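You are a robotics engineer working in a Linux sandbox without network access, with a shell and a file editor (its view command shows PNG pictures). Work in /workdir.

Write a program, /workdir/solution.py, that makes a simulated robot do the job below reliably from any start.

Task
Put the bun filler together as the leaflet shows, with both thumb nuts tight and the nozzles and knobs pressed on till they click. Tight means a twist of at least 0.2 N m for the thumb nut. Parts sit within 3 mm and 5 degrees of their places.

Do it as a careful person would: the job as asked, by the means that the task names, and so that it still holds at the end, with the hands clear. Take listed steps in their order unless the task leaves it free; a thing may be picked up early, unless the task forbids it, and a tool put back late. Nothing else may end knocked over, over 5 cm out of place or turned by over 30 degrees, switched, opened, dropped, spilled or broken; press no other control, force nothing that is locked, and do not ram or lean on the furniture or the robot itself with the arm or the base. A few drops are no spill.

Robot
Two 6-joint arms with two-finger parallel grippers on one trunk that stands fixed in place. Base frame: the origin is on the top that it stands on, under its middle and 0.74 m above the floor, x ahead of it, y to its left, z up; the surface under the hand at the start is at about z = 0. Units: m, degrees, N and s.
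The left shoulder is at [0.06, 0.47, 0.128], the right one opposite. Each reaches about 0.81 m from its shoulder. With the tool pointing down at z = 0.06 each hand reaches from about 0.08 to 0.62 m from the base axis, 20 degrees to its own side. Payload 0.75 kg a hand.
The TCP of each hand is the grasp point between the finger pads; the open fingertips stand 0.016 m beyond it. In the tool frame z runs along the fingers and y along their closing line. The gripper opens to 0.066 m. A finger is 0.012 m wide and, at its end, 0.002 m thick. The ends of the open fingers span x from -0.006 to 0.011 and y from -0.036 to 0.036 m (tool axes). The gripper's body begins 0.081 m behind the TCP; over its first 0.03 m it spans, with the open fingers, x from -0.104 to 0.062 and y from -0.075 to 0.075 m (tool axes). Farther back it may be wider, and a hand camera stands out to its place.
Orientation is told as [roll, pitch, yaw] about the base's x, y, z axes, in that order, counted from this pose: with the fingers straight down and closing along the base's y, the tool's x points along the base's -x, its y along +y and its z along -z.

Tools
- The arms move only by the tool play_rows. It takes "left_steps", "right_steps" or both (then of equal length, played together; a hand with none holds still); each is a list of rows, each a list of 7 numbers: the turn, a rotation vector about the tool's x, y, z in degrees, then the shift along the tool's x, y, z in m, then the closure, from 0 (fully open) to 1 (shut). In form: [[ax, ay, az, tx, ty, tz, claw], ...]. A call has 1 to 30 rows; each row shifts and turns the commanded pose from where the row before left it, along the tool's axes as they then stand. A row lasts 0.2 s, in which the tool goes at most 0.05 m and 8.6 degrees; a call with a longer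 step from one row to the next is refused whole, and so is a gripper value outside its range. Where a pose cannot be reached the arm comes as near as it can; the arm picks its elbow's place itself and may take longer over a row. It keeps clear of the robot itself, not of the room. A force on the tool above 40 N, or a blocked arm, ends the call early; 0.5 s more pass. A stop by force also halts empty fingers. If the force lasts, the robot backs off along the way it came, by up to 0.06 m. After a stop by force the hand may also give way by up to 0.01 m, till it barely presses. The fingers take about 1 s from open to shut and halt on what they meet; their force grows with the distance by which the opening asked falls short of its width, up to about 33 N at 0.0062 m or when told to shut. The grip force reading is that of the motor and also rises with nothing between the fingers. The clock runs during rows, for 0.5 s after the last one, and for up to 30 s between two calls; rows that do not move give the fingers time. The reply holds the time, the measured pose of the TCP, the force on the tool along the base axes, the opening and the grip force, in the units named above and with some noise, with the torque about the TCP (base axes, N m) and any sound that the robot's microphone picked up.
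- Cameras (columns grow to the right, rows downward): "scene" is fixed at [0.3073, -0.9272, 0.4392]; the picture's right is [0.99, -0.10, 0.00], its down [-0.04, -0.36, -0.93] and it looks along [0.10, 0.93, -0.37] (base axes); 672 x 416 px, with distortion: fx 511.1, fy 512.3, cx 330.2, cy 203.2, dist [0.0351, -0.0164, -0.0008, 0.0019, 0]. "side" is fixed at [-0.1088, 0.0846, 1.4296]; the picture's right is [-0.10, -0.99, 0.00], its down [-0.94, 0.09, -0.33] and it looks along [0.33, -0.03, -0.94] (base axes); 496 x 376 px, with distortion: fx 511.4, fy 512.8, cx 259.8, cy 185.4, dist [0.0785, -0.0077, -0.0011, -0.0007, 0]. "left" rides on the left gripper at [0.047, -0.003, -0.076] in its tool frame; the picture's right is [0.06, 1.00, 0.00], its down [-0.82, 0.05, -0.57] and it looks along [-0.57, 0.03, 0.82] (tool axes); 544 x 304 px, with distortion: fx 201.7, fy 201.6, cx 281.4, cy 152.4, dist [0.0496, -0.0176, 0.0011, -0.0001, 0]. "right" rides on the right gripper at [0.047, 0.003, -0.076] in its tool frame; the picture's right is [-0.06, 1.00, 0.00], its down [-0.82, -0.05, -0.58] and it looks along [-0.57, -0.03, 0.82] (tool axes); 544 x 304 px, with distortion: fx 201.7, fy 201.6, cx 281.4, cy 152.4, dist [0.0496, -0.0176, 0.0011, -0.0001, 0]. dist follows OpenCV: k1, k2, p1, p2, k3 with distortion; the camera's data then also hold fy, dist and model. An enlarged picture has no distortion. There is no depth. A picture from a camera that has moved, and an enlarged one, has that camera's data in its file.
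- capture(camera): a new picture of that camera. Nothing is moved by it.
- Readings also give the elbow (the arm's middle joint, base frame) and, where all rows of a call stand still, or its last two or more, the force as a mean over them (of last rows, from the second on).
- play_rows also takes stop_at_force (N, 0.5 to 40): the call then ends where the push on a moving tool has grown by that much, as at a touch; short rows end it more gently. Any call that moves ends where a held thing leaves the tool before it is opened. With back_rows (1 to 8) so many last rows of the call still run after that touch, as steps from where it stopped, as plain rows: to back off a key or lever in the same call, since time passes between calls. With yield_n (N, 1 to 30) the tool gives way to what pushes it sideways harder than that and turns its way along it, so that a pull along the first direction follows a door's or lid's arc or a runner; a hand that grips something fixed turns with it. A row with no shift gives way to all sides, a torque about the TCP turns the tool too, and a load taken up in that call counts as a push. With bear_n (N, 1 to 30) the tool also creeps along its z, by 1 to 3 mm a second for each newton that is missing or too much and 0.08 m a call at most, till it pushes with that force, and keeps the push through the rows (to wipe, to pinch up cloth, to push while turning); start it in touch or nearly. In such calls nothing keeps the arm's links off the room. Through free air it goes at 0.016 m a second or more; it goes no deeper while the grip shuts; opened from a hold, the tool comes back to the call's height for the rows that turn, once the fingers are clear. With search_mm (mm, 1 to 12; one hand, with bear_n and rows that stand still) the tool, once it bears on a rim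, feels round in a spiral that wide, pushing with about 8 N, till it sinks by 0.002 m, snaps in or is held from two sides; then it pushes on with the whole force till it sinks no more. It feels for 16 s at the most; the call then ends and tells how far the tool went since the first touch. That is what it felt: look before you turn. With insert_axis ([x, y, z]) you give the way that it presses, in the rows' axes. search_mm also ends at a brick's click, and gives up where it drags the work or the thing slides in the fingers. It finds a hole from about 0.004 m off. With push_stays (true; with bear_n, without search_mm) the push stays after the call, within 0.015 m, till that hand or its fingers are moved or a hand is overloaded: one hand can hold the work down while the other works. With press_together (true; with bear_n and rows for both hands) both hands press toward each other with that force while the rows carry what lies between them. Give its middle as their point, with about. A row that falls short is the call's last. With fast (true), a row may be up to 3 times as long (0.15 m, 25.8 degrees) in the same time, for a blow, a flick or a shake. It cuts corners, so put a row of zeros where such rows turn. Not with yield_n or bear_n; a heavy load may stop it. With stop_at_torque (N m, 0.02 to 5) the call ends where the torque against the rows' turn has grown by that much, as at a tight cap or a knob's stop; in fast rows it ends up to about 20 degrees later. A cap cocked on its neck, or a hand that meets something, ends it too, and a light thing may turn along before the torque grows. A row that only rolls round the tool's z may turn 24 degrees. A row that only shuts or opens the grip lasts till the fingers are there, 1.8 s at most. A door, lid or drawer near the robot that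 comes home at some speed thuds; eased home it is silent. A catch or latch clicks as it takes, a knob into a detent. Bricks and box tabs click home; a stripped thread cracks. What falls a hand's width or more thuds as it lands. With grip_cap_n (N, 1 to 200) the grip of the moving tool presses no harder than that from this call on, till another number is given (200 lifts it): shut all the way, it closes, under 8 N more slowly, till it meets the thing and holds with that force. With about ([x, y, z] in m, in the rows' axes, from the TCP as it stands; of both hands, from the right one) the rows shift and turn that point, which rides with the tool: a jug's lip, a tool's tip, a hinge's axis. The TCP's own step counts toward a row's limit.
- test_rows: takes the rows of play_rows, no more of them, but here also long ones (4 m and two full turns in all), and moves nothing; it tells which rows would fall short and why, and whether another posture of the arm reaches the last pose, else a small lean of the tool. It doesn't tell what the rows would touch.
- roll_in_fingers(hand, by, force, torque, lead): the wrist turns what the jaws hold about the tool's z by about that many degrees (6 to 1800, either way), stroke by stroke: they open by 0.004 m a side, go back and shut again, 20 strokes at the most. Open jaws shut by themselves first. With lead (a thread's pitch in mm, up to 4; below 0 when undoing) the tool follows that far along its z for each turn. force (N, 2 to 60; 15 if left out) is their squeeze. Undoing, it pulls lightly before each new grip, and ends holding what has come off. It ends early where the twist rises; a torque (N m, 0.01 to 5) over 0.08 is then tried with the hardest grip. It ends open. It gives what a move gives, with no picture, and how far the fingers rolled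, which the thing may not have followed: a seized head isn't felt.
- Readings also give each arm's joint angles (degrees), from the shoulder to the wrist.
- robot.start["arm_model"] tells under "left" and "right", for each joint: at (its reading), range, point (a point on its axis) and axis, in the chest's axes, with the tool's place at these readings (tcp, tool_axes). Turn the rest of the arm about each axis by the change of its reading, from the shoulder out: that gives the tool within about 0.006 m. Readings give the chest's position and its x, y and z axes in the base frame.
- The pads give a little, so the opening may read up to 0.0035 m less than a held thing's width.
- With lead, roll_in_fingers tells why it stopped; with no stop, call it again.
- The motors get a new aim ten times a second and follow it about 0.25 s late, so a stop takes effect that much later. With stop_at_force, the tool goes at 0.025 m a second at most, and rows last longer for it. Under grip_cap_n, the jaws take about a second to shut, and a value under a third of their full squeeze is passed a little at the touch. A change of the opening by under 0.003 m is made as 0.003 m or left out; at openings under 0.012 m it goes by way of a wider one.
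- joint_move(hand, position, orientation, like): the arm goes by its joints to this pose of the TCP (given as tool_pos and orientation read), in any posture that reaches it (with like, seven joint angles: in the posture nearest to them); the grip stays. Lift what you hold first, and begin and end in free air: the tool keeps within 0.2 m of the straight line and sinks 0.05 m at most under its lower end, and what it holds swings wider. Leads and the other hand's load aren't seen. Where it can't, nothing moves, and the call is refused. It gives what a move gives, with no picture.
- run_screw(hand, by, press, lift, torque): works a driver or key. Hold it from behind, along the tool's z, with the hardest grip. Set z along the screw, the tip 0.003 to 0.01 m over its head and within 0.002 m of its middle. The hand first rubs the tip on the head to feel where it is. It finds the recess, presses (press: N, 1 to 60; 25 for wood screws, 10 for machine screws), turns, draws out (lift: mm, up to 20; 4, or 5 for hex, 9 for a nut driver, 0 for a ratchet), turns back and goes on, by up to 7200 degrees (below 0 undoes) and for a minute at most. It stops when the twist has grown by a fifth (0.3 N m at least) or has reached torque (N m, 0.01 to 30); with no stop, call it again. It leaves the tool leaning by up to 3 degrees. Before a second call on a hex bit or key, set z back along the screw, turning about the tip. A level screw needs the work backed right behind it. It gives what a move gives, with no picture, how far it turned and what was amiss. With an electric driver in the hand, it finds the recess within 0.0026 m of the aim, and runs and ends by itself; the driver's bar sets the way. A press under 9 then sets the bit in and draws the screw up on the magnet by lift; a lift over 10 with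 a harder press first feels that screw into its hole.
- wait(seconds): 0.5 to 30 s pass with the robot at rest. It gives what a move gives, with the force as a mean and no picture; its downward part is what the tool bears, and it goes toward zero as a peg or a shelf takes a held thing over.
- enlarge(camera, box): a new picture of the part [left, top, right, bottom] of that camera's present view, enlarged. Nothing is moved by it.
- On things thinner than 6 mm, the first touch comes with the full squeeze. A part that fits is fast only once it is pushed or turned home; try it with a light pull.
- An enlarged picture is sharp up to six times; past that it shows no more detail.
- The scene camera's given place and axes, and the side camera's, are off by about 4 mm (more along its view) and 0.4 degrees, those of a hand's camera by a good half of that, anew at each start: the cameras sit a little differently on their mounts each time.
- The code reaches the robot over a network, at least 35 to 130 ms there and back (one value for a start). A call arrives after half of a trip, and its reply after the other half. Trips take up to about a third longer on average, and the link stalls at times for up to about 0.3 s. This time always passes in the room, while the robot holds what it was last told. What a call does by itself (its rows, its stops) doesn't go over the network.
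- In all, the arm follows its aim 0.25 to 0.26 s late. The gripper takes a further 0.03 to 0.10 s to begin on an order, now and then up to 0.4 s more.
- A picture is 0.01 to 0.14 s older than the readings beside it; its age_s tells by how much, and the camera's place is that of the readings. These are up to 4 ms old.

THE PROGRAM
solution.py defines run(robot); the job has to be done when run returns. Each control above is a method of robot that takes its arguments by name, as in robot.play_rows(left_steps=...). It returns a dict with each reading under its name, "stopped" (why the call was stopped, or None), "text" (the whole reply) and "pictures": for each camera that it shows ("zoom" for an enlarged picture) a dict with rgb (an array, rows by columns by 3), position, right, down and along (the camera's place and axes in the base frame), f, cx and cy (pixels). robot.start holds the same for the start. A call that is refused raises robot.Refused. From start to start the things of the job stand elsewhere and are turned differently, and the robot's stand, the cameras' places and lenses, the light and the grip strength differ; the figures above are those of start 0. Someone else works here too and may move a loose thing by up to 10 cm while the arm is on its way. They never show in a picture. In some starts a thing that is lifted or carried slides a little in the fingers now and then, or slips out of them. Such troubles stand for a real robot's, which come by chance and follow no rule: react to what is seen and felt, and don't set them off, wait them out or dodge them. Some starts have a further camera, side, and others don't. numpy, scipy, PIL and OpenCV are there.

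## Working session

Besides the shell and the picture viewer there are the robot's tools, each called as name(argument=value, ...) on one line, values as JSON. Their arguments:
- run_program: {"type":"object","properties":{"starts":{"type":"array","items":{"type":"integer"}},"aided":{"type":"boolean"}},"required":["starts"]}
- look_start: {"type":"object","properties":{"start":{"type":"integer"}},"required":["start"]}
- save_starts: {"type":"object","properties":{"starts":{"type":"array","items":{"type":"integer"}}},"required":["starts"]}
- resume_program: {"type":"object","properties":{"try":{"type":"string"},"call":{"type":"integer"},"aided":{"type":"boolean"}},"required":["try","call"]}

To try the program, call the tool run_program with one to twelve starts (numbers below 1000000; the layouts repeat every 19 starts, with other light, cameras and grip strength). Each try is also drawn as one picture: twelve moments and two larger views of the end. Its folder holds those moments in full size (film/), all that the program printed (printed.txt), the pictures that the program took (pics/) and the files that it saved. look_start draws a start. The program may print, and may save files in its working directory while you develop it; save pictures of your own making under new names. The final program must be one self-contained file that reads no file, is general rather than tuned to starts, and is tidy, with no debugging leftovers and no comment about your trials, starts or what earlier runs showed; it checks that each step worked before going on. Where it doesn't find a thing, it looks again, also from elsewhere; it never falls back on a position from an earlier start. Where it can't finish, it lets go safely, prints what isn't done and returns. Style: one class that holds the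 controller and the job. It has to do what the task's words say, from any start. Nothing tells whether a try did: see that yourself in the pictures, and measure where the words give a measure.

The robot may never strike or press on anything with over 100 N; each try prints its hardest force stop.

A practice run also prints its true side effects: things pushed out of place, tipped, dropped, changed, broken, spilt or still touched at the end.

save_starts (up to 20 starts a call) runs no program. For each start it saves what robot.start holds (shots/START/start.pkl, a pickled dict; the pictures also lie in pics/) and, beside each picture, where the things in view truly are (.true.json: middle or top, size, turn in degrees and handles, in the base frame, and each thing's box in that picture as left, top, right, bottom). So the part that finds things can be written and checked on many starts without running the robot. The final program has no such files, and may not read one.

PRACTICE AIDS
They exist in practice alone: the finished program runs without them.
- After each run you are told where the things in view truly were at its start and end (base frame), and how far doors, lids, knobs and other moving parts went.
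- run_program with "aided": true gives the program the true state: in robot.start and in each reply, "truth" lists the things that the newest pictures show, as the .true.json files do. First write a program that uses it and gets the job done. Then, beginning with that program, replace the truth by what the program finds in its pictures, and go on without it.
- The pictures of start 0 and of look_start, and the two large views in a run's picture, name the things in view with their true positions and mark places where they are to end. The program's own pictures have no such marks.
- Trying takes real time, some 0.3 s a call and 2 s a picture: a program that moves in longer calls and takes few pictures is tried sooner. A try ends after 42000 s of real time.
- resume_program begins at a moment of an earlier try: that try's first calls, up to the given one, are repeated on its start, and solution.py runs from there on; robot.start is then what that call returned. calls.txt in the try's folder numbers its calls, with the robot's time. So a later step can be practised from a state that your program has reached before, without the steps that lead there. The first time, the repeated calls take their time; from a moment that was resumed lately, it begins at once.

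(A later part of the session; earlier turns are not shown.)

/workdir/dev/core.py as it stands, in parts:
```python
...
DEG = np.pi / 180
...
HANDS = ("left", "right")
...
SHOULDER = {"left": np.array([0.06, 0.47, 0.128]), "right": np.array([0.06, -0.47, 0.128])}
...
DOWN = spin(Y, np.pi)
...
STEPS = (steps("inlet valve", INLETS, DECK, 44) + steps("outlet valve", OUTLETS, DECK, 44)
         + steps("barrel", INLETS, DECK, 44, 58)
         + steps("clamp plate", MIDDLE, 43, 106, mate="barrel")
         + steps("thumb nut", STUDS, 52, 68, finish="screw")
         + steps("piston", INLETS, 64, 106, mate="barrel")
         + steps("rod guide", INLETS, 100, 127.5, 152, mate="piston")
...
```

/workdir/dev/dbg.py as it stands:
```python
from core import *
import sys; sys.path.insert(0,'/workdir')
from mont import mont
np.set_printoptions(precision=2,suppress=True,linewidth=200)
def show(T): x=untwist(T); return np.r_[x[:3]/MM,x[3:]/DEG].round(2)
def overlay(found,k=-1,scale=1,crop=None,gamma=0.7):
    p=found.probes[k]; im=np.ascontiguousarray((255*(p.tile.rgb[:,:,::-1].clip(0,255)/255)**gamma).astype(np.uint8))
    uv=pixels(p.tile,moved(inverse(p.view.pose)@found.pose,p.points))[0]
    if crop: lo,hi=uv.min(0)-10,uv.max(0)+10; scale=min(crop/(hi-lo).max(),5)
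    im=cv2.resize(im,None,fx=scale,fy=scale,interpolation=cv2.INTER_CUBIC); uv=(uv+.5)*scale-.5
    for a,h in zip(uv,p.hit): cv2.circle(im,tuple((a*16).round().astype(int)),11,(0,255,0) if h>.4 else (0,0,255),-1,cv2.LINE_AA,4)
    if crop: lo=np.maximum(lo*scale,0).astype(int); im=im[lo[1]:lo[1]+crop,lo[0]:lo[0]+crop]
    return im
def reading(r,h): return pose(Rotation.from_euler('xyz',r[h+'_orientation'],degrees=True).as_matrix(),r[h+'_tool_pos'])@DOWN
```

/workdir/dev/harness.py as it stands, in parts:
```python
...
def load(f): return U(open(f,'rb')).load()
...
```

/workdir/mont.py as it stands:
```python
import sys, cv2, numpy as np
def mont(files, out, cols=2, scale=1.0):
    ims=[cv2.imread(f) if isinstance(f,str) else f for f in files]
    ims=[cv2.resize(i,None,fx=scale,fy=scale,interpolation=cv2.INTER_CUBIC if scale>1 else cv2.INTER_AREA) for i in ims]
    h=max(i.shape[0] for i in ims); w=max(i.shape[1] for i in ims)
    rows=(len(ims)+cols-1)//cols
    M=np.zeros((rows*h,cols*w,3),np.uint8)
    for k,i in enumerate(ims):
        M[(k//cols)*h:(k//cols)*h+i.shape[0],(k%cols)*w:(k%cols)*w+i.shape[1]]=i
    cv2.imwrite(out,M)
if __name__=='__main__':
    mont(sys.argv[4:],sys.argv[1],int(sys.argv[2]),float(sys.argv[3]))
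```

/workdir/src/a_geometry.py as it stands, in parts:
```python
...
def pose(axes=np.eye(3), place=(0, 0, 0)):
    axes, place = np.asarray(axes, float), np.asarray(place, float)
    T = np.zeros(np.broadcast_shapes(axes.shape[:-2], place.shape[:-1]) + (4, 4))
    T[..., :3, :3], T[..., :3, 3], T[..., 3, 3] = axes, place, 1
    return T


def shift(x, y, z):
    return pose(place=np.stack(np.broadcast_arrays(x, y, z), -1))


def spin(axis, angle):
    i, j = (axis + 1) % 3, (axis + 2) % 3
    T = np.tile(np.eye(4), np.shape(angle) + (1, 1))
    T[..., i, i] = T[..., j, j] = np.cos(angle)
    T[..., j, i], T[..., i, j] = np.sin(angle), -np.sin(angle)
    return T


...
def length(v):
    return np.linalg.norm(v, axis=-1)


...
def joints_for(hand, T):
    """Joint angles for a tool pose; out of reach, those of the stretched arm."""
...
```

```bash
cd /workdir/dev && cat > t31.py <<'E'
from harness import *
import json,glob
for n in range(19):
    th=None
    for f in glob.glob(f'/workdir/shots/{n}/pics/*.true.json'):
        for t in json.load(open(f))['things']:
            if t['name']=='filler base': th=t
    B=shift(*th['centre'][:2],0)@spin(Z,th['yaw']*DEG); out=[]
    for i in (7,8):
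        p=(B@STEPS[i].seat)[:3,3]
        for h in HANDS:
            T=pose(place=p+(0,0,.028+.008))@DOWN; q=joints_for(h,T); d=length((p-SHOULDER[h])[:2])
            out.append(f'{h[0]} d{d:.3f} e{q[2]/DEG:.0f}')
    print(n,th['centre'][:2],th['yaw'],out)
E
python t31.py; cd ..; ./lg 029 1 | grep -E "base|MISSING|STEP|PLAN|PLACED|PRINT|STOP|TEXT|SINK|SCREW" | cut -c1-150 | head -120
```

```text
0 [0.404, 0.005] -90.0 ['l d0.570 e36', 'r d0.616 e11', 'l d0.710 e11', 'r d0.489 e75']
1 [0.348, 0.02] -90.0 ['l d0.524 e62', 'r d0.598 e11', 'l d0.670 e11', 'r d0.460 e84']
2 [0.444, -0.091] 84.0 ['l d0.687 e11', 'r d0.510 e67', 'l d0.563 e41', 'r d0.650 e11']
3 [0.397, -0.03] -90.0 ['l d0.594 e11', 'r d0.584 e16', 'l d0.737 e11', 'r d0.461 e84']
4 [0.398, 0.17] -90.0 ['l d0.450 e87', 'r d0.753 e11', 'l d0.570 e36', 'r d0.609 e11']
5 [0.38, -0.033] -94.0 ['l d0.588 e11', 'r d0.571 e35', 'l d0.728 e11', 'r d0.437 e91']
6 [0.408, 0.063] -88.0 ['l d0.528 e60', 'r d0.666 e11', 'l d0.665 e11', 'r d0.536 e56']
7 [0.366, -0.009] -87.0 ['l d0.557 e45', 'r d0.583 e19', 'l d0.706 e11', 'r d0.458 e85']
8 [0.379, -0.04] -89.0 ['l d0.591 e11', 'r d0.565 e40', 'l d0.738 e11', 'r d0.442 e89']
9 [0.394, 0.083] -89.0 ['l d0.505 e69', 'r d0.676 e11', 'l d0.640 e11', 'r d0.540 e55']
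10 [0.411, 0.035] -91.0 ['l d0.553 e48', 'r d0.645 e11', 'l d0.687 e11', 'r d0.512 e66']
11 [0.348, 0.02] -90.0 ['l d0.524 e62', 'r d0.598 e11', 'l d0.670 e11', 'r d0.460 e84']
12 [0.437, 0.015] -90.0 ['l d0.584 e14', 'r d0.644 e11', 'l d0.719 e11', 'r d0.520 e63']
13 [0.397, -0.03] -90.0 ['l d0.594 e11', 'r d0.584 e16', 'l d0.737 e11', 'r d0.461 e84']
14 [0.391, 0.032] -88.0 ['l d0.540 e54', 'r d0.631 e11', 'l d0.682 e11', 'r d0.502 e70']
15 [0.397, -0.03] -90.0 ['l d0.594 e11', 'r d0.584 e16', 'l d0.737 e11', 'r d0.461 e84']
16 [0.397, -0.03] -90.0 ['l d0.594 e11', 'r d0.584 e16', 'l d0.737 e11', 'r d0.461 e84']
17 [0.394, -0.03] -90.0 ['l d0.592 e11', 'r d0.582 e21', 'l d0.735 e11', 'r d0.458 e85']
18 [0.392, -0.021] -89.0 ['l d0.583 e19', 'r d0.588 e11', 'l d0.728 e11', 'r d0.465 e83']
[69 107s] base [351.26 22.69 0. 0. 0. -89.84] leaflet [493.01 -17.49 0. 0. 0. -0.32]
[118 184s] MISSING []
[118 184s] STEP 0 inlet valve
[118 184s] PLAN inlet valve [83. 18. -2.] left 20/20 cost 6.5 to seat 1s
[118 184s] PLAN inlet valve [338. -218. -1.] right 10/10 cost 4.3 to seat 0s
[135 215s] SINK True [-0.7 0. 2.4] F [0.8, -0.2, 11.9]
[144 227s] PLACED inlet valve [-0.2 -0.8 -0.1 0.1 0.5 0.] clicked False truth inlet valve [-5. -2. 0.] tilt 1
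[144 227s] STEP 1 inlet valve
[144 227s] PLAN inlet valve [83. 18. -2.] right -10/-10 cost 6.4 to seat 0s
[165 259s] SINK False [0. 0.1 3.] F [6.9, 2.9, 23.7]
[168 260s] SINK True [0.7 -0.8 1.1] F [-7.3, -11.7, -6.5]
[177 272s] PLACED inlet valve [-0. -0.7 -0. 0.2 0. -0.] clicked False truth inlet valve [-5. -1. 0.] tilt 1
[177 272s] STEP 2 outlet valve
[177 272s] PLAN outlet valve [238. -158. 0.] right 0/0 cost 3.7 to seat 0s
[177 272s] PLAN outlet valve [465. -120. -0.] right 0/0 cost 4.0 to seat 0s
[192 292s] SINK True [-1.2 0.7 1.6] F [2.8, 4.2, 9.2]
[200 305s] SINK True [0.5 -0. 1.3] F [2.5, 8.5, 31.5]
[209 318s] PLACED outlet valve [-0.1 0. 0.9 0.7 0.9 -0.] clicked False truth outlet valve [-4. -1. 0.] tilt 1
[209 318s] STEP 3 outlet valve
[209 318s] PLAN outlet valve [465. -120. -0.] right 0/0 cost 4.0 to seat 0s
[228 347s] SINK True [-0.4 -0.5 2.4] F [1.1, 0.2, 11.4]
[237 357s] PLACED outlet valve [-0.1 -0.5 0.3 -0. 0.4 0.] clicked False truth outlet valve [-4. -2. 0.] tilt 1
[237 357s] STEP 4 barrel
[237 357s] PLAN barrel [318. 318. -0.] left 10/10 cost 2.9 to seat 0s
[237 357s] PLAN barrel [475. 398. 1.] left 10/10 cost 2.9 to seat 0s
[241 363s] PRINT Setback: the barrel is not where it was
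[251 380s] MISSING []
[251 380s] STEP 4 barrel
[251 380s] PLAN barrel [475. 398. 1.] left 10/10 cost 2.9 to seat 0s
[251 380s] PLAN barrel [305. 250. -2.] left 10/10 cost 2.9 to seat 0s
[270 413s] SINK True [-1.3 -0.1 1.6] F [-2.0, 4.0, -2.5]
[279 424s] PLACED barrel [-0.2 0.4 -1.1 0.2 -0.3 0.] clicked False truth pump barrel [-4. -2. -0.] tilt 0
[279 424s] STEP 5 barrel
[279 424s] PLAN barrel [305. 250. -2.] left 20/20 cost 4.8 to seat 0s
[297 448s] SINK True [1.2 1.2 2.3] F [10.3, -17.3, -1.0]
[306 458s] PLACED barrel [0.3 0.1 -0.9 -0.2 -0. 0.] clicked False truth pump barrel [-5. -1. -0.] tilt 0
[306 458s] STEP 6 clamp plate
[306 458s] PLAN clamp plate [216. 349. 2.] left 20/20 cost 4.8 to seat 0s
[328 490s] SINK True [1. 1.8 1.1] F [-0.8, 0.9, 6.1]
[337 499s] PLACED clamp plate [0.1 1.2 0.4 0.4 -0.4 -0.] clicked False truth clamp plate [-3. -2. 1.] tilt 0
[337 499s] STEP 7 thumb nut
[337 499s] PLAN thumb nut [188. -1. -1.] left 10/10 cost 7.3 to seat 0s
[337 499s] PLAN thumb nut [347. -308. -0.] right 0/0 cost 9.4 to [205. -75. 0.] 1s
[352 523s] SINK True [0.1 -0.2 10.] F [-0.4, 0.2, 1.9]
[522 840s] STOP stopped in row 5 (left hand): the torque grew by the amount asked; the commanded pose is now the measured one
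[527 848s] STOP stopped in row 5 (left hand): the torque grew by the amount asked; the commanded pose is now the measured one
[528 849s] SCREWED True 44
[534 858s] PLACED thumb nut [-0.1 -0.1 0.2 -0.7 -0.6 -0.] clicked False 
[534 858s] STEP 8 thumb nut
[534 858s] PLAN thumb nut [347. -308. -0.] right 0/0 cost 2.2 to seat 0s
[552 884s] SINK False [0.1 1.3 15.9] F [5.6, 4.6, 13.2]
[557 888s] SINK True [-1.2 0.2 10.7] F [2.4, 1.8, 3.4]
[631 1106s] STOP stopped in row 10 (right hand): the torque grew by the amount asked; the commanded pose is now the measured on
[636 1115s] STOP stopped in row 5 (right hand): the torque grew by the amount asked; the commanded pose is now the measured one
[637 1116s] SCREWED True 20
[643 1124s] PLACED thumb nut [-0.3 -0.4 -0.1 0.9 -1.1 -0.] clicked False truth thumb nut [-5. -1. 0.] tilt 0
[643 1124s] STEP 9 piston
[643 1124s] PLAN piston [453. -285. -1.] right 10/10 cost 3.6 to seat 0s
[643 1124s] PLAN piston [452. 30. -0.] left 20/20 cost 4.5 to seat 0s
[676 1179s] SINK True [-0.7 0.7 2.4] F [7.6, 10.7, 6.0]
[685 1190s] PLACED piston [-0.1 -0.6 1.5 -0.2 0.9 -0.] clicked False truth piston [-5. -2. 0.] tilt 0
[685 1190s] STEP 10 piston
[685 1190s] PLAN piston [452. 30. -0.] left 10/10 cost 6.1 to [155. 0. 0.] 0s
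[700 1217s] PLAN piston [157. -6. 0.] right 10/10 cost 2.7 to seat 0s
[730 1267s] SINK True [-0.6 0.6 2.1] F [4.9, 5.9, 13.4]
[739 1277s] PLACED piston [0. -0.3 0.4 -0.2 0.3 -0.] clicked False truth piston [-4. -2. 0.] tilt 1
[739 1277s] STEP 11 rod guide
[739 1277s] PLAN rod guide [102. -146. -3.] right 10/10 cost 4.4 to seat 0s
[739 1277s] PLAN rod guide [63. -77. -2.] right 20/20 cost 4.7 to seat 0s
[762 1307s] SINK True [-0.2 0.2 0.6] F [2.7, 3.7, 4.6]
[771 1318s] PLACED rod guide [0.7 -1.1 0. -0.7 0.4 0.] clicked False truth piston [-4. -3. 0.] tilt 0
[771 1318s] STEP 12 rod guide
[771 1318s] PLAN rod guide [63. -77. -2.] right 10/10 cost 4.1 to seat 0s
[792 1346s] SINK True [-1.5 1.2 -0.1] F [3.6, 4.1, 11.4]
[801 1359s] PLACED rod guide [-0.1 -0.5 -0.2 -0.5 0.6 0.] clicked False truth piston [-4. -2. 0.] tilt 0
[801 1359s] STEP 13 push bar
[801 1359s] PLAN push bar [402. 283. 2.] left 20/20 cost 5.6 to seat 0s
[825 1396s] SINK True [0.2 1.6 -0.9] F [7.6, -10.6, 0.3]
[834 1404s] PLACED push bar [-0.1 -0.2 -1. 0.4 0.1 1.6] clicked False truth push bar [-3. -1. 1.] tilt 0
[834 1404s] STEP 14 knob
[834 1404s] PLAN knob [241. 8. -1.] right 10/10 cost 5.1 to seat 0s
[834 1404s] PLAN knob [366. -384. 1.] right 10/10 cost 5.1 to seat 0s
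[857 1439s] SINK False [1.3 -3. 8.3] F [0.7, 1.2, 17.4]
[864 1446s] SINK True [-0.3 0.8 1.9] F [10.3, 15.1, 7.0]
[866 1450s] TEXT ['heard: snap'] ['heard']
[875 1460s] PLACED knob [1.5 -0.6 1.6 -0.5 1.7 0.] clicked False 
[890 1480s] PLACED knob [1.9 -1.3 1.7 0.1 2.2 0.] clicked False 
[899 1494s] STOP stopped in row 8 (right hand): the force on the tool passed its limit at 40 N (the readings are from after the
[905 1501s] PLACED knob [3. -1.7 2.8 1.1 2.3 0.] clicked False 
[916 1516s] STOP stopped in row 7 (right hand): the force on the tool passed its limit at 40 N (the readings are from after the
[922 1523s] PLACED knob [3.1 -1.8 2.6 1.3 2.5 0.] clicked False 
[922 1523s] PRINT Setback: the knob is not home
[924 1526s] STEP 14 knob
[924 1526s] PLAN knob [365. -15. 144.] right 13/10 cost 6.6 to seat 0s
[935 1543s] STOP stopped in row 4 (right hand): the force on the tool passed its limit at 40 N (the readings are from after the
[937 1544s] STOP stopped in row 3 (right hand): the force on the tool passed its limit at 40 N (the readings are from after the
[937 1544s] TEXT ['heard: pop'] ['heard']
[937 1544s] PRINT Setback: the right arm was stopped on its way
[944 1556s] STEP 14 knob
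[944 1556s] PLAN knob [241. 8. -1.] right 10/10 cost 4.9 to seat 0s
[944 1556s] PLAN knob [204. 78. 0.] right 10/10 cost 4.9 to seat 0s
[964 1582s] SINK True [0.2 -0.2 2.4] F [-1.4, -0.6, 10.5]
[967 1588s] TEXT ['heard: snap'] ['heard']
[975 1597s] PLACED knob [3.2 -1.4 2.6 0.9 2.4 0.] clicked False 
[990 1617s] PLACED knob [2.2 -1.4 1.8 1. 2.2 0.] clicked False 
[1005 1638s] PLACED knob [1.8 -1.1 1.4 1.5 2.3 -0.] clicked False 
[1014 1650s] STOP stopped in row 7 (right hand): the force on the tool passed its limit at 40 N (the readings are from after the
[1015 1652s] STOP stopped in row 9 (right hand): the force on the tool passed its limit at 40 N (the readings are from after the
[1021 1660s] PLACED knob [3.2 -1.6 3. 1.3 2.3 0.] clicked False 
[1021 1660s] PRINT Setback: the knob is not home
[1023 1662s] STEP 14 knob
[1023 1662s] PLAN knob [365. -15. 144.] right 13/10 cost 6.5 to seat 0s
[1032 1678s] TEXT ['heard: pop'] ['heard']
[1044 1697s] SINK False [3.1 1.4 3.6] F [2.9, 9.0, 18.9]
[1052 1709s] TEXT ['heard: snap'] ['heard']
[1052 1709s] SINK True [3. 1. 2.4] F [2.1, 5.5, 25.2]
[1061 1723s] SINK True [1.4 0.7 2.4] F [5.4, 8.9, 25.0]
[1071 1740s] SINK True [0.9 -0.1 2.2] F [6.0, 10.4, 29.2]
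[1081 1756s] SINK True [0.8 0.1 2.] F [10.5, 13.7, 32.9]
[1091 1772s] SINK False [0.7 -0.2 2.7] F [1.1, 0.7, 24.8]
```

```bash
cd /workdir && ./lg 029 0 | awk '/STEP 3/{c=1} /STEP 4/{c=0} c' | cut -c1-150 | sed -n '4,62p'; ls runs/029_start1/dbg | awk -F_ '$1>=855 && $1<=890' | tr '\n' ' '
```

```text
[230 351s] settle True 1 [-1.1 1.3 -0.2]
[231 351s] locate seek q0.62 e135 [0.2 0.3 0.6 0.3 0. 0.]
[232 353s] settle True 1 [0. 1.4 -0.1]
[235 355s] measure_hold fit q0.65 e65 [0.1 0.2 0.5 0.9 -0.4 -0.]
[235 355s] measure_hold seek q0.58 e67 [0.2 0.6 -0.8 1.4 -0.4 -0.]
[235 355s] hold [4.5 0. 10.4] axis [0.9 0.3] w 10.50
[238 359s] measure_hold fit q0.67 e135 [0. 0.3 -0.6 0.8 -0.1 -0.]
[238 359s] measure_hold seek q0.68 e135 [0. 0.3 -0.8 0.8 0. -0.]
[238 359s] hold [4.4 0. 11.] axis [1.7 0.2] w 10.50
[238 359s] measure_filler seek q0.50 e541 [-0.1 -0.1 1.5 -1.2 -0.1 -0.1]
[239 361s] settle True 1 [1. 0.4 1.8]
[241 363s] SINK True [-0.4 0.7 2.1] F [3.5, 4.4, 9.9]
[242 365s] bear 16 [0. -0.4 -0.7] [0.4 0. -0.7] F [3.6, 5.0, 19.4] 10.50
[244 366s] measure_hold fit q0.33 e57 [-0.1 0.3 -0.3 0.4 -0.1 -0.]
[244 366s] measure_hold seek q0.44 e62 [0. 0.6 5.6 10.8 -2.5 -0.]
[244 366s] hold [7.1 0.1 5.7] axis [12.8 -0.2] w 10.50
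[245 369s] stir from [-1. 0.8 6.3] F [-8.8, -11.2, 6.0]
[247 374s] bear 9 [0.8 1. 1.] [-1. 0.8 6.3] F [-7.3, -7.7, 13.1] 10.50
[248 375s] bear 15 [1. 0.7 0.2] [-0.6 1. 5.6] F [3.0, 5.0, 25.9] 10.50
[249 377s] bear 21 [0.7 0.6 -2.2] [-0.6 0.7 3.1] F [-3.9, -3.4, 25.9] 10.50
[250 378s] stir from [-0.7 0.7 3.] F [-4.4, -6.0, 4.9]
[252 383s] bear 9 [0.7 0.5 1.] [-0.5 0.7 3.] F [0.6, -0.3, 17.4] 10.50
[253 385s] bear 15 [0.8 0.6 1.1] [-0.6 0.8 3.1] F [-3.2, -3.4, 22.7] 10.50
[254 387s] bear 21 [0.8 0.6 0.9] [-0.6 0.8 2.9] F [2.4, 4.4, 34.4] 10.50
[254 387s] SINK False [-0.6 0.8 2.9] F [2.4, 4.4, 34.4]
[257 388s] measure_hold fit q0.45 e134 [-0. -0.7 0.7 -3.1 0.6 -0.]
[257 388s] measure_hold seek q0.48 e130 [0.3 0.4 2. 3.5 -1.4 0.]
[257 388s] hold [7. 0. 5.1] axis [9.7 0.1] w 10.50
[257 388s] measure_filler seek q0.49 e454 [-0. 0.9 0.8 0.3 -0.4 0.]
[258 390s] stir from [-0.4 -0.5 4.7] F [7.1, 9.9, 3.9]
[260 394s] bear 9 [-0.3 0.5 1.] [-0.5 -0.3 4.6] F [-6.8, -5.7, 11.2] 10.50
[261 396s] bear 15 [-0.2 0.5 1.] [-0.5 -0.2 4.6] F [-4.9, -3.6, 21.6] 10.50
[262 398s] bear 21 [-0.2 0.4 0.9] [-0.4 -0.2 4.6] F [-1.9, 1.9, 30.7] 10.50
[262 398s] SINK False [-0.4 -0.2 4.6] F [-1.9, 1.9, 30.7]
[265 400s] measure_hold fit q0.41 e134 [-0.1 -0.3 -0.6 -1.3 0.3 0.]
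[265 400s] measure_hold seek q0.66 e151 [-0.9 -2.3 1. -5.1 1.8 -0.]
[265 400s] hold [8.1 0.2 4.3] axis [4.4 -0.4] w 10.50
[265 400s] measure_filler seek q0.50 e433 [0.1 0.6 0.8 0.2 -0.3 -0.1]
[266 402s] settle True 1 [-0.8 -1. 0.2]
[267 403s] stir from [1.2 -0.9 12.] F [-2.0, -1.5, 19.6]
[269 408s] bear 9 [-1.2 -1.4 -4.7] [1.4 -1.2 6.3] F [-5.6, -7.7, 9.6] 10.50
[270 409s] stir from [1.3 -1.1 5.4] F [-1.7, -0.7, 14.8]
[272 413s] bear 9 [-1.1 -1.3 0.9] [1.3 -1.1 5.3] F [-6.1, -6.6, 13.5] 10.50
[273 415s] bear 15 [-1.1 -1.3 0.9] [1.3 -1.1 5.3] F [-5.4, -6.0, 23.0] 10.50
[274 417s] bear 21 [-1.1 -1.4 0.8] [1.4 -1.1 5.2] F [-1.9, -1.1, 28.4] 10.50
[274 417s] SINK False [1.4 -1.1 5.2] F [-1.9, -1.1, 28.4]
[277 419s] measure_hold fit q0.56 e149 [0.8 2.1 -1.8 2.6 -1. 0.]
[277 419s] measure_hold seek q0.59 e154 [0.9 2.2 -2.7 1.9 -1. 0.1]
[277 419s] hold [6.5 0. 6.] axis [7.1 -0.1] w 10.50
[277 419s] measure_filler seek q0.54 e526 [-0.1 0.5 0.8 0.3 -0.4 -0.1]
[279 421s] settle True 2 [0.5 -0.2 0.]
[280 423s] stir from [-0.6 0.7 7.4] F [-0.6, -1.6, 10.8]
[282 427s] stir from [-0.2 0.9 3.5] F [2.1, 1.7, 16.5]
[284 432s] bear 9 [1. 0.2 1.] [-0.2 1. 3.5] F [-6.0, -8.8, 13.3] 10.50
[285 433s] bear 15 [1. 0.1 0.9] [-0.1 1. 3.5] F [2.1, 2.3, 24.3] 10.50
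[286 435s] bear 21 [0.8 -0.1 0.6] [0.1 0.8 3.1] F [0.3, 1.4, 30.5] 10.50
[286 435s] SINK False [0.1 0.8 3.1] F [0.3, 1.4, 30.5]
[289 437s] measure_hold fit q0.60 e130 [0.1 0.1 -0.5 -0.4 -0. 0.]
[289 437s] measure_hold seek q0.61 e129 [0.1 0.1 -0.8 -0.7 0. 0.]
0860_measure_filler_seek.jpg 0860_measure_hold_fit.jpg 0860_measure_hold_seek.jpg 0860_measure_seat_fit.jpg 0869_measure_hold_fit.jpg 0869_measure_hold_seek.jpg 0875_measure_filler_seek.jpg 0875_placement_fit.jpg 0875_placement_seek.jpg 0879_measure_filler_seek.jpg 0879_measure_seat_fit.jpg 0890_measure_filler_seek.jpg 0890_placement_fit.jpg 0890_placement_seek.jpg 
```

```bash
cd /workdir && python - <<'E'
import glob,cv2
from mont import mont
f=lambda r,p: sorted(glob.glob(f'runs/029_start{r}/dbg/{p}'))
a=f(0,'024*measure_hold_fit*')+f(0,'025*measure_hold_fit*')+f(1,'0875_placement_fit*')+f(1,'0905_placement_fit*')+f(1,'0834_placement_fit*')+f(1,'086*measure_hold_fit*')
print(a); mont([cv2.resize(cv2.imread(x),(640,400)) for x in a[:9]],'v/a.jpg',3,.75)
E
```

```text
['runs/029_start0/dbg/0244_measure_hold_fit.jpg', 'runs/029_start0/dbg/0257_measure_hold_fit.jpg', 'runs/029_start1/dbg/0875_placement_fit.jpg', 'runs/029_start1/dbg/0905_placement_fit.jpg', 'runs/029_start1/dbg/0834_placement_fit.jpg', 'runs/029_start1/dbg/0860_measure_hold_fit.jpg', 'runs/029_start1/dbg/0869_measure_hold_fit.jpg']
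```

View /workdir/v/a.jpg

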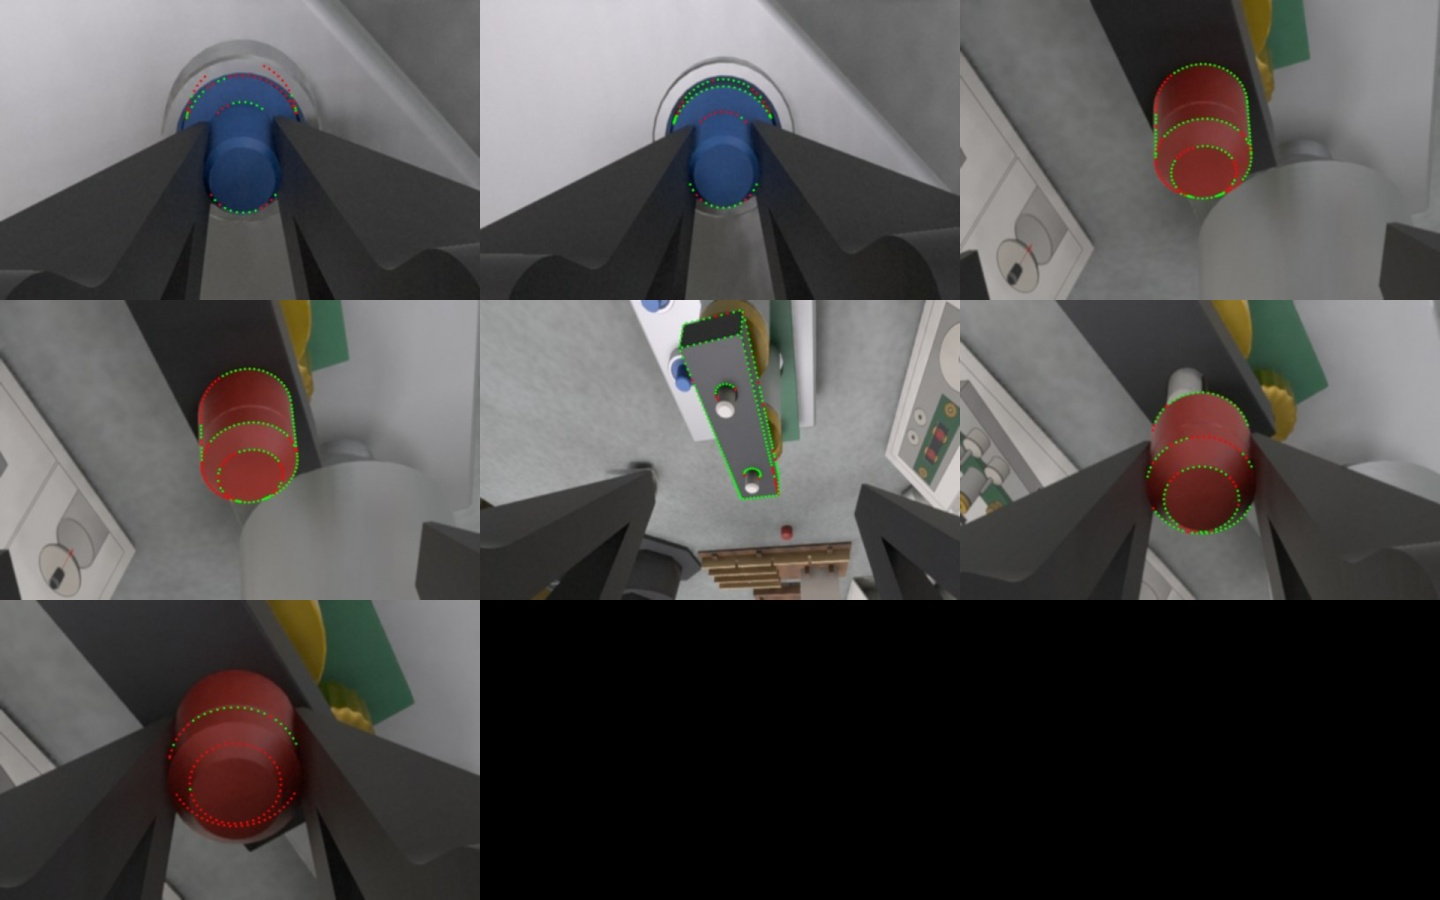

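```bash
cd /workdir && ls runs/029_start1/pics | wc -l; ls runs/029_start1/pics | sed 's/^[0-9]*_//' | sort | uniq -c; awk '{print $NF}' runs/029_start1/calls.txt | sort | uniq -c; du -sh runs; df -h /workdir | tail -1; grep -B12 "heard: snap" runs/029_start1/texts.txt | head -24; python - <<'E'
import os,glob
f=sorted(glob.glob('/workdir/runs/029_start1/dbg/*'))
calls={int(l.split()[0]):(float(l.split()[1]),l.split()[-1]) for l in open('/workdir/runs/029_start1/calls.txt') if l[0].isdigit()}
import numpy as np
P=[(int(os.path.basename(x)[:4]),os.stat(x).st_mtime) for x in f]; P=sorted({n:t for n,t in P}.items())
A=[];b=[]
for (n0,t0),(n1,t1) in zip(P,P[1:]):
    if n1 not in calls: continue
    ks=[calls[i][1] for i in range(n0+1,n1+1)]; A.append([ks.count('enlarge'),ks.count('play_rows'),calls[n1][0]-calls[n0][0]]); b.append(t1-t0)
print(np.linalg.lstsq(np.array(A),np.array(b),rcond=None)[0],np.sum(A,0),sum(b))
E
```

```text
594
      1 left.json
      1 left.png
      1 right.json
      1 right.png
      1 scene.json
      1 scene.png
      1 side.json
      1 side.png
    293 zoom.json
    293 zoom.png
    293 enlarge
    930 play_rows
1.6G	runs
/dev/vda        252G  3.1G   79G   4% /
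right_tool_pos: [0.3667, -0.0209, 0.165]
right_orientation: [1.6, -7.3, 60.8]
right_force: [3.4, 7.0, 21.1]
right_mean force: [2.4, 5.04, 23.11]
right_torque: [0.09, -0.17, 0.0]
right_gripper_width: 0.0202
right_gripper_force: 32.9
right_joint angles: [54.8, 34.8, 0.0, 50.8, 2.3, 87.3, -6.1]
right_elbow: [0.1869, -0.29, 0.34]
right joints allow a turn about the tool's z of: [180.0, -160.0]
chest position: [-0.0003, 0.0001, 0.1281]
chest axes: [[1.0, 0.0, 0.0002], [0.0, 1.0, 0.0], [-0.0002, 0.0, 1.0]]
heard: snap
--
right_tool_pos: [0.3651, -0.0229, 0.1653]
right_orientation: [1.4, -5.1, 58.9]
right_force: [7.4, 10.4, 27.1]
right_mean force: [8.3, 11.81, 27.89]
right_torque: [-0.07, -0.17, -0.04]
right_gripper_width: 0.0198
right_gripper_force: 33.0
right_joint angles: [55.1, 36.2, 0.0, 48.1, 1.7, 90.7, -3.9]
right_elbow: [0.189, -0.2849, 0.3349]
right joints allow a turn about the tool's z of: [170.0, -170.0]
[ 0.68511087 -0.61756083  1.68904624] [ 247.   892.  1841.8] 2771.740661382675
```

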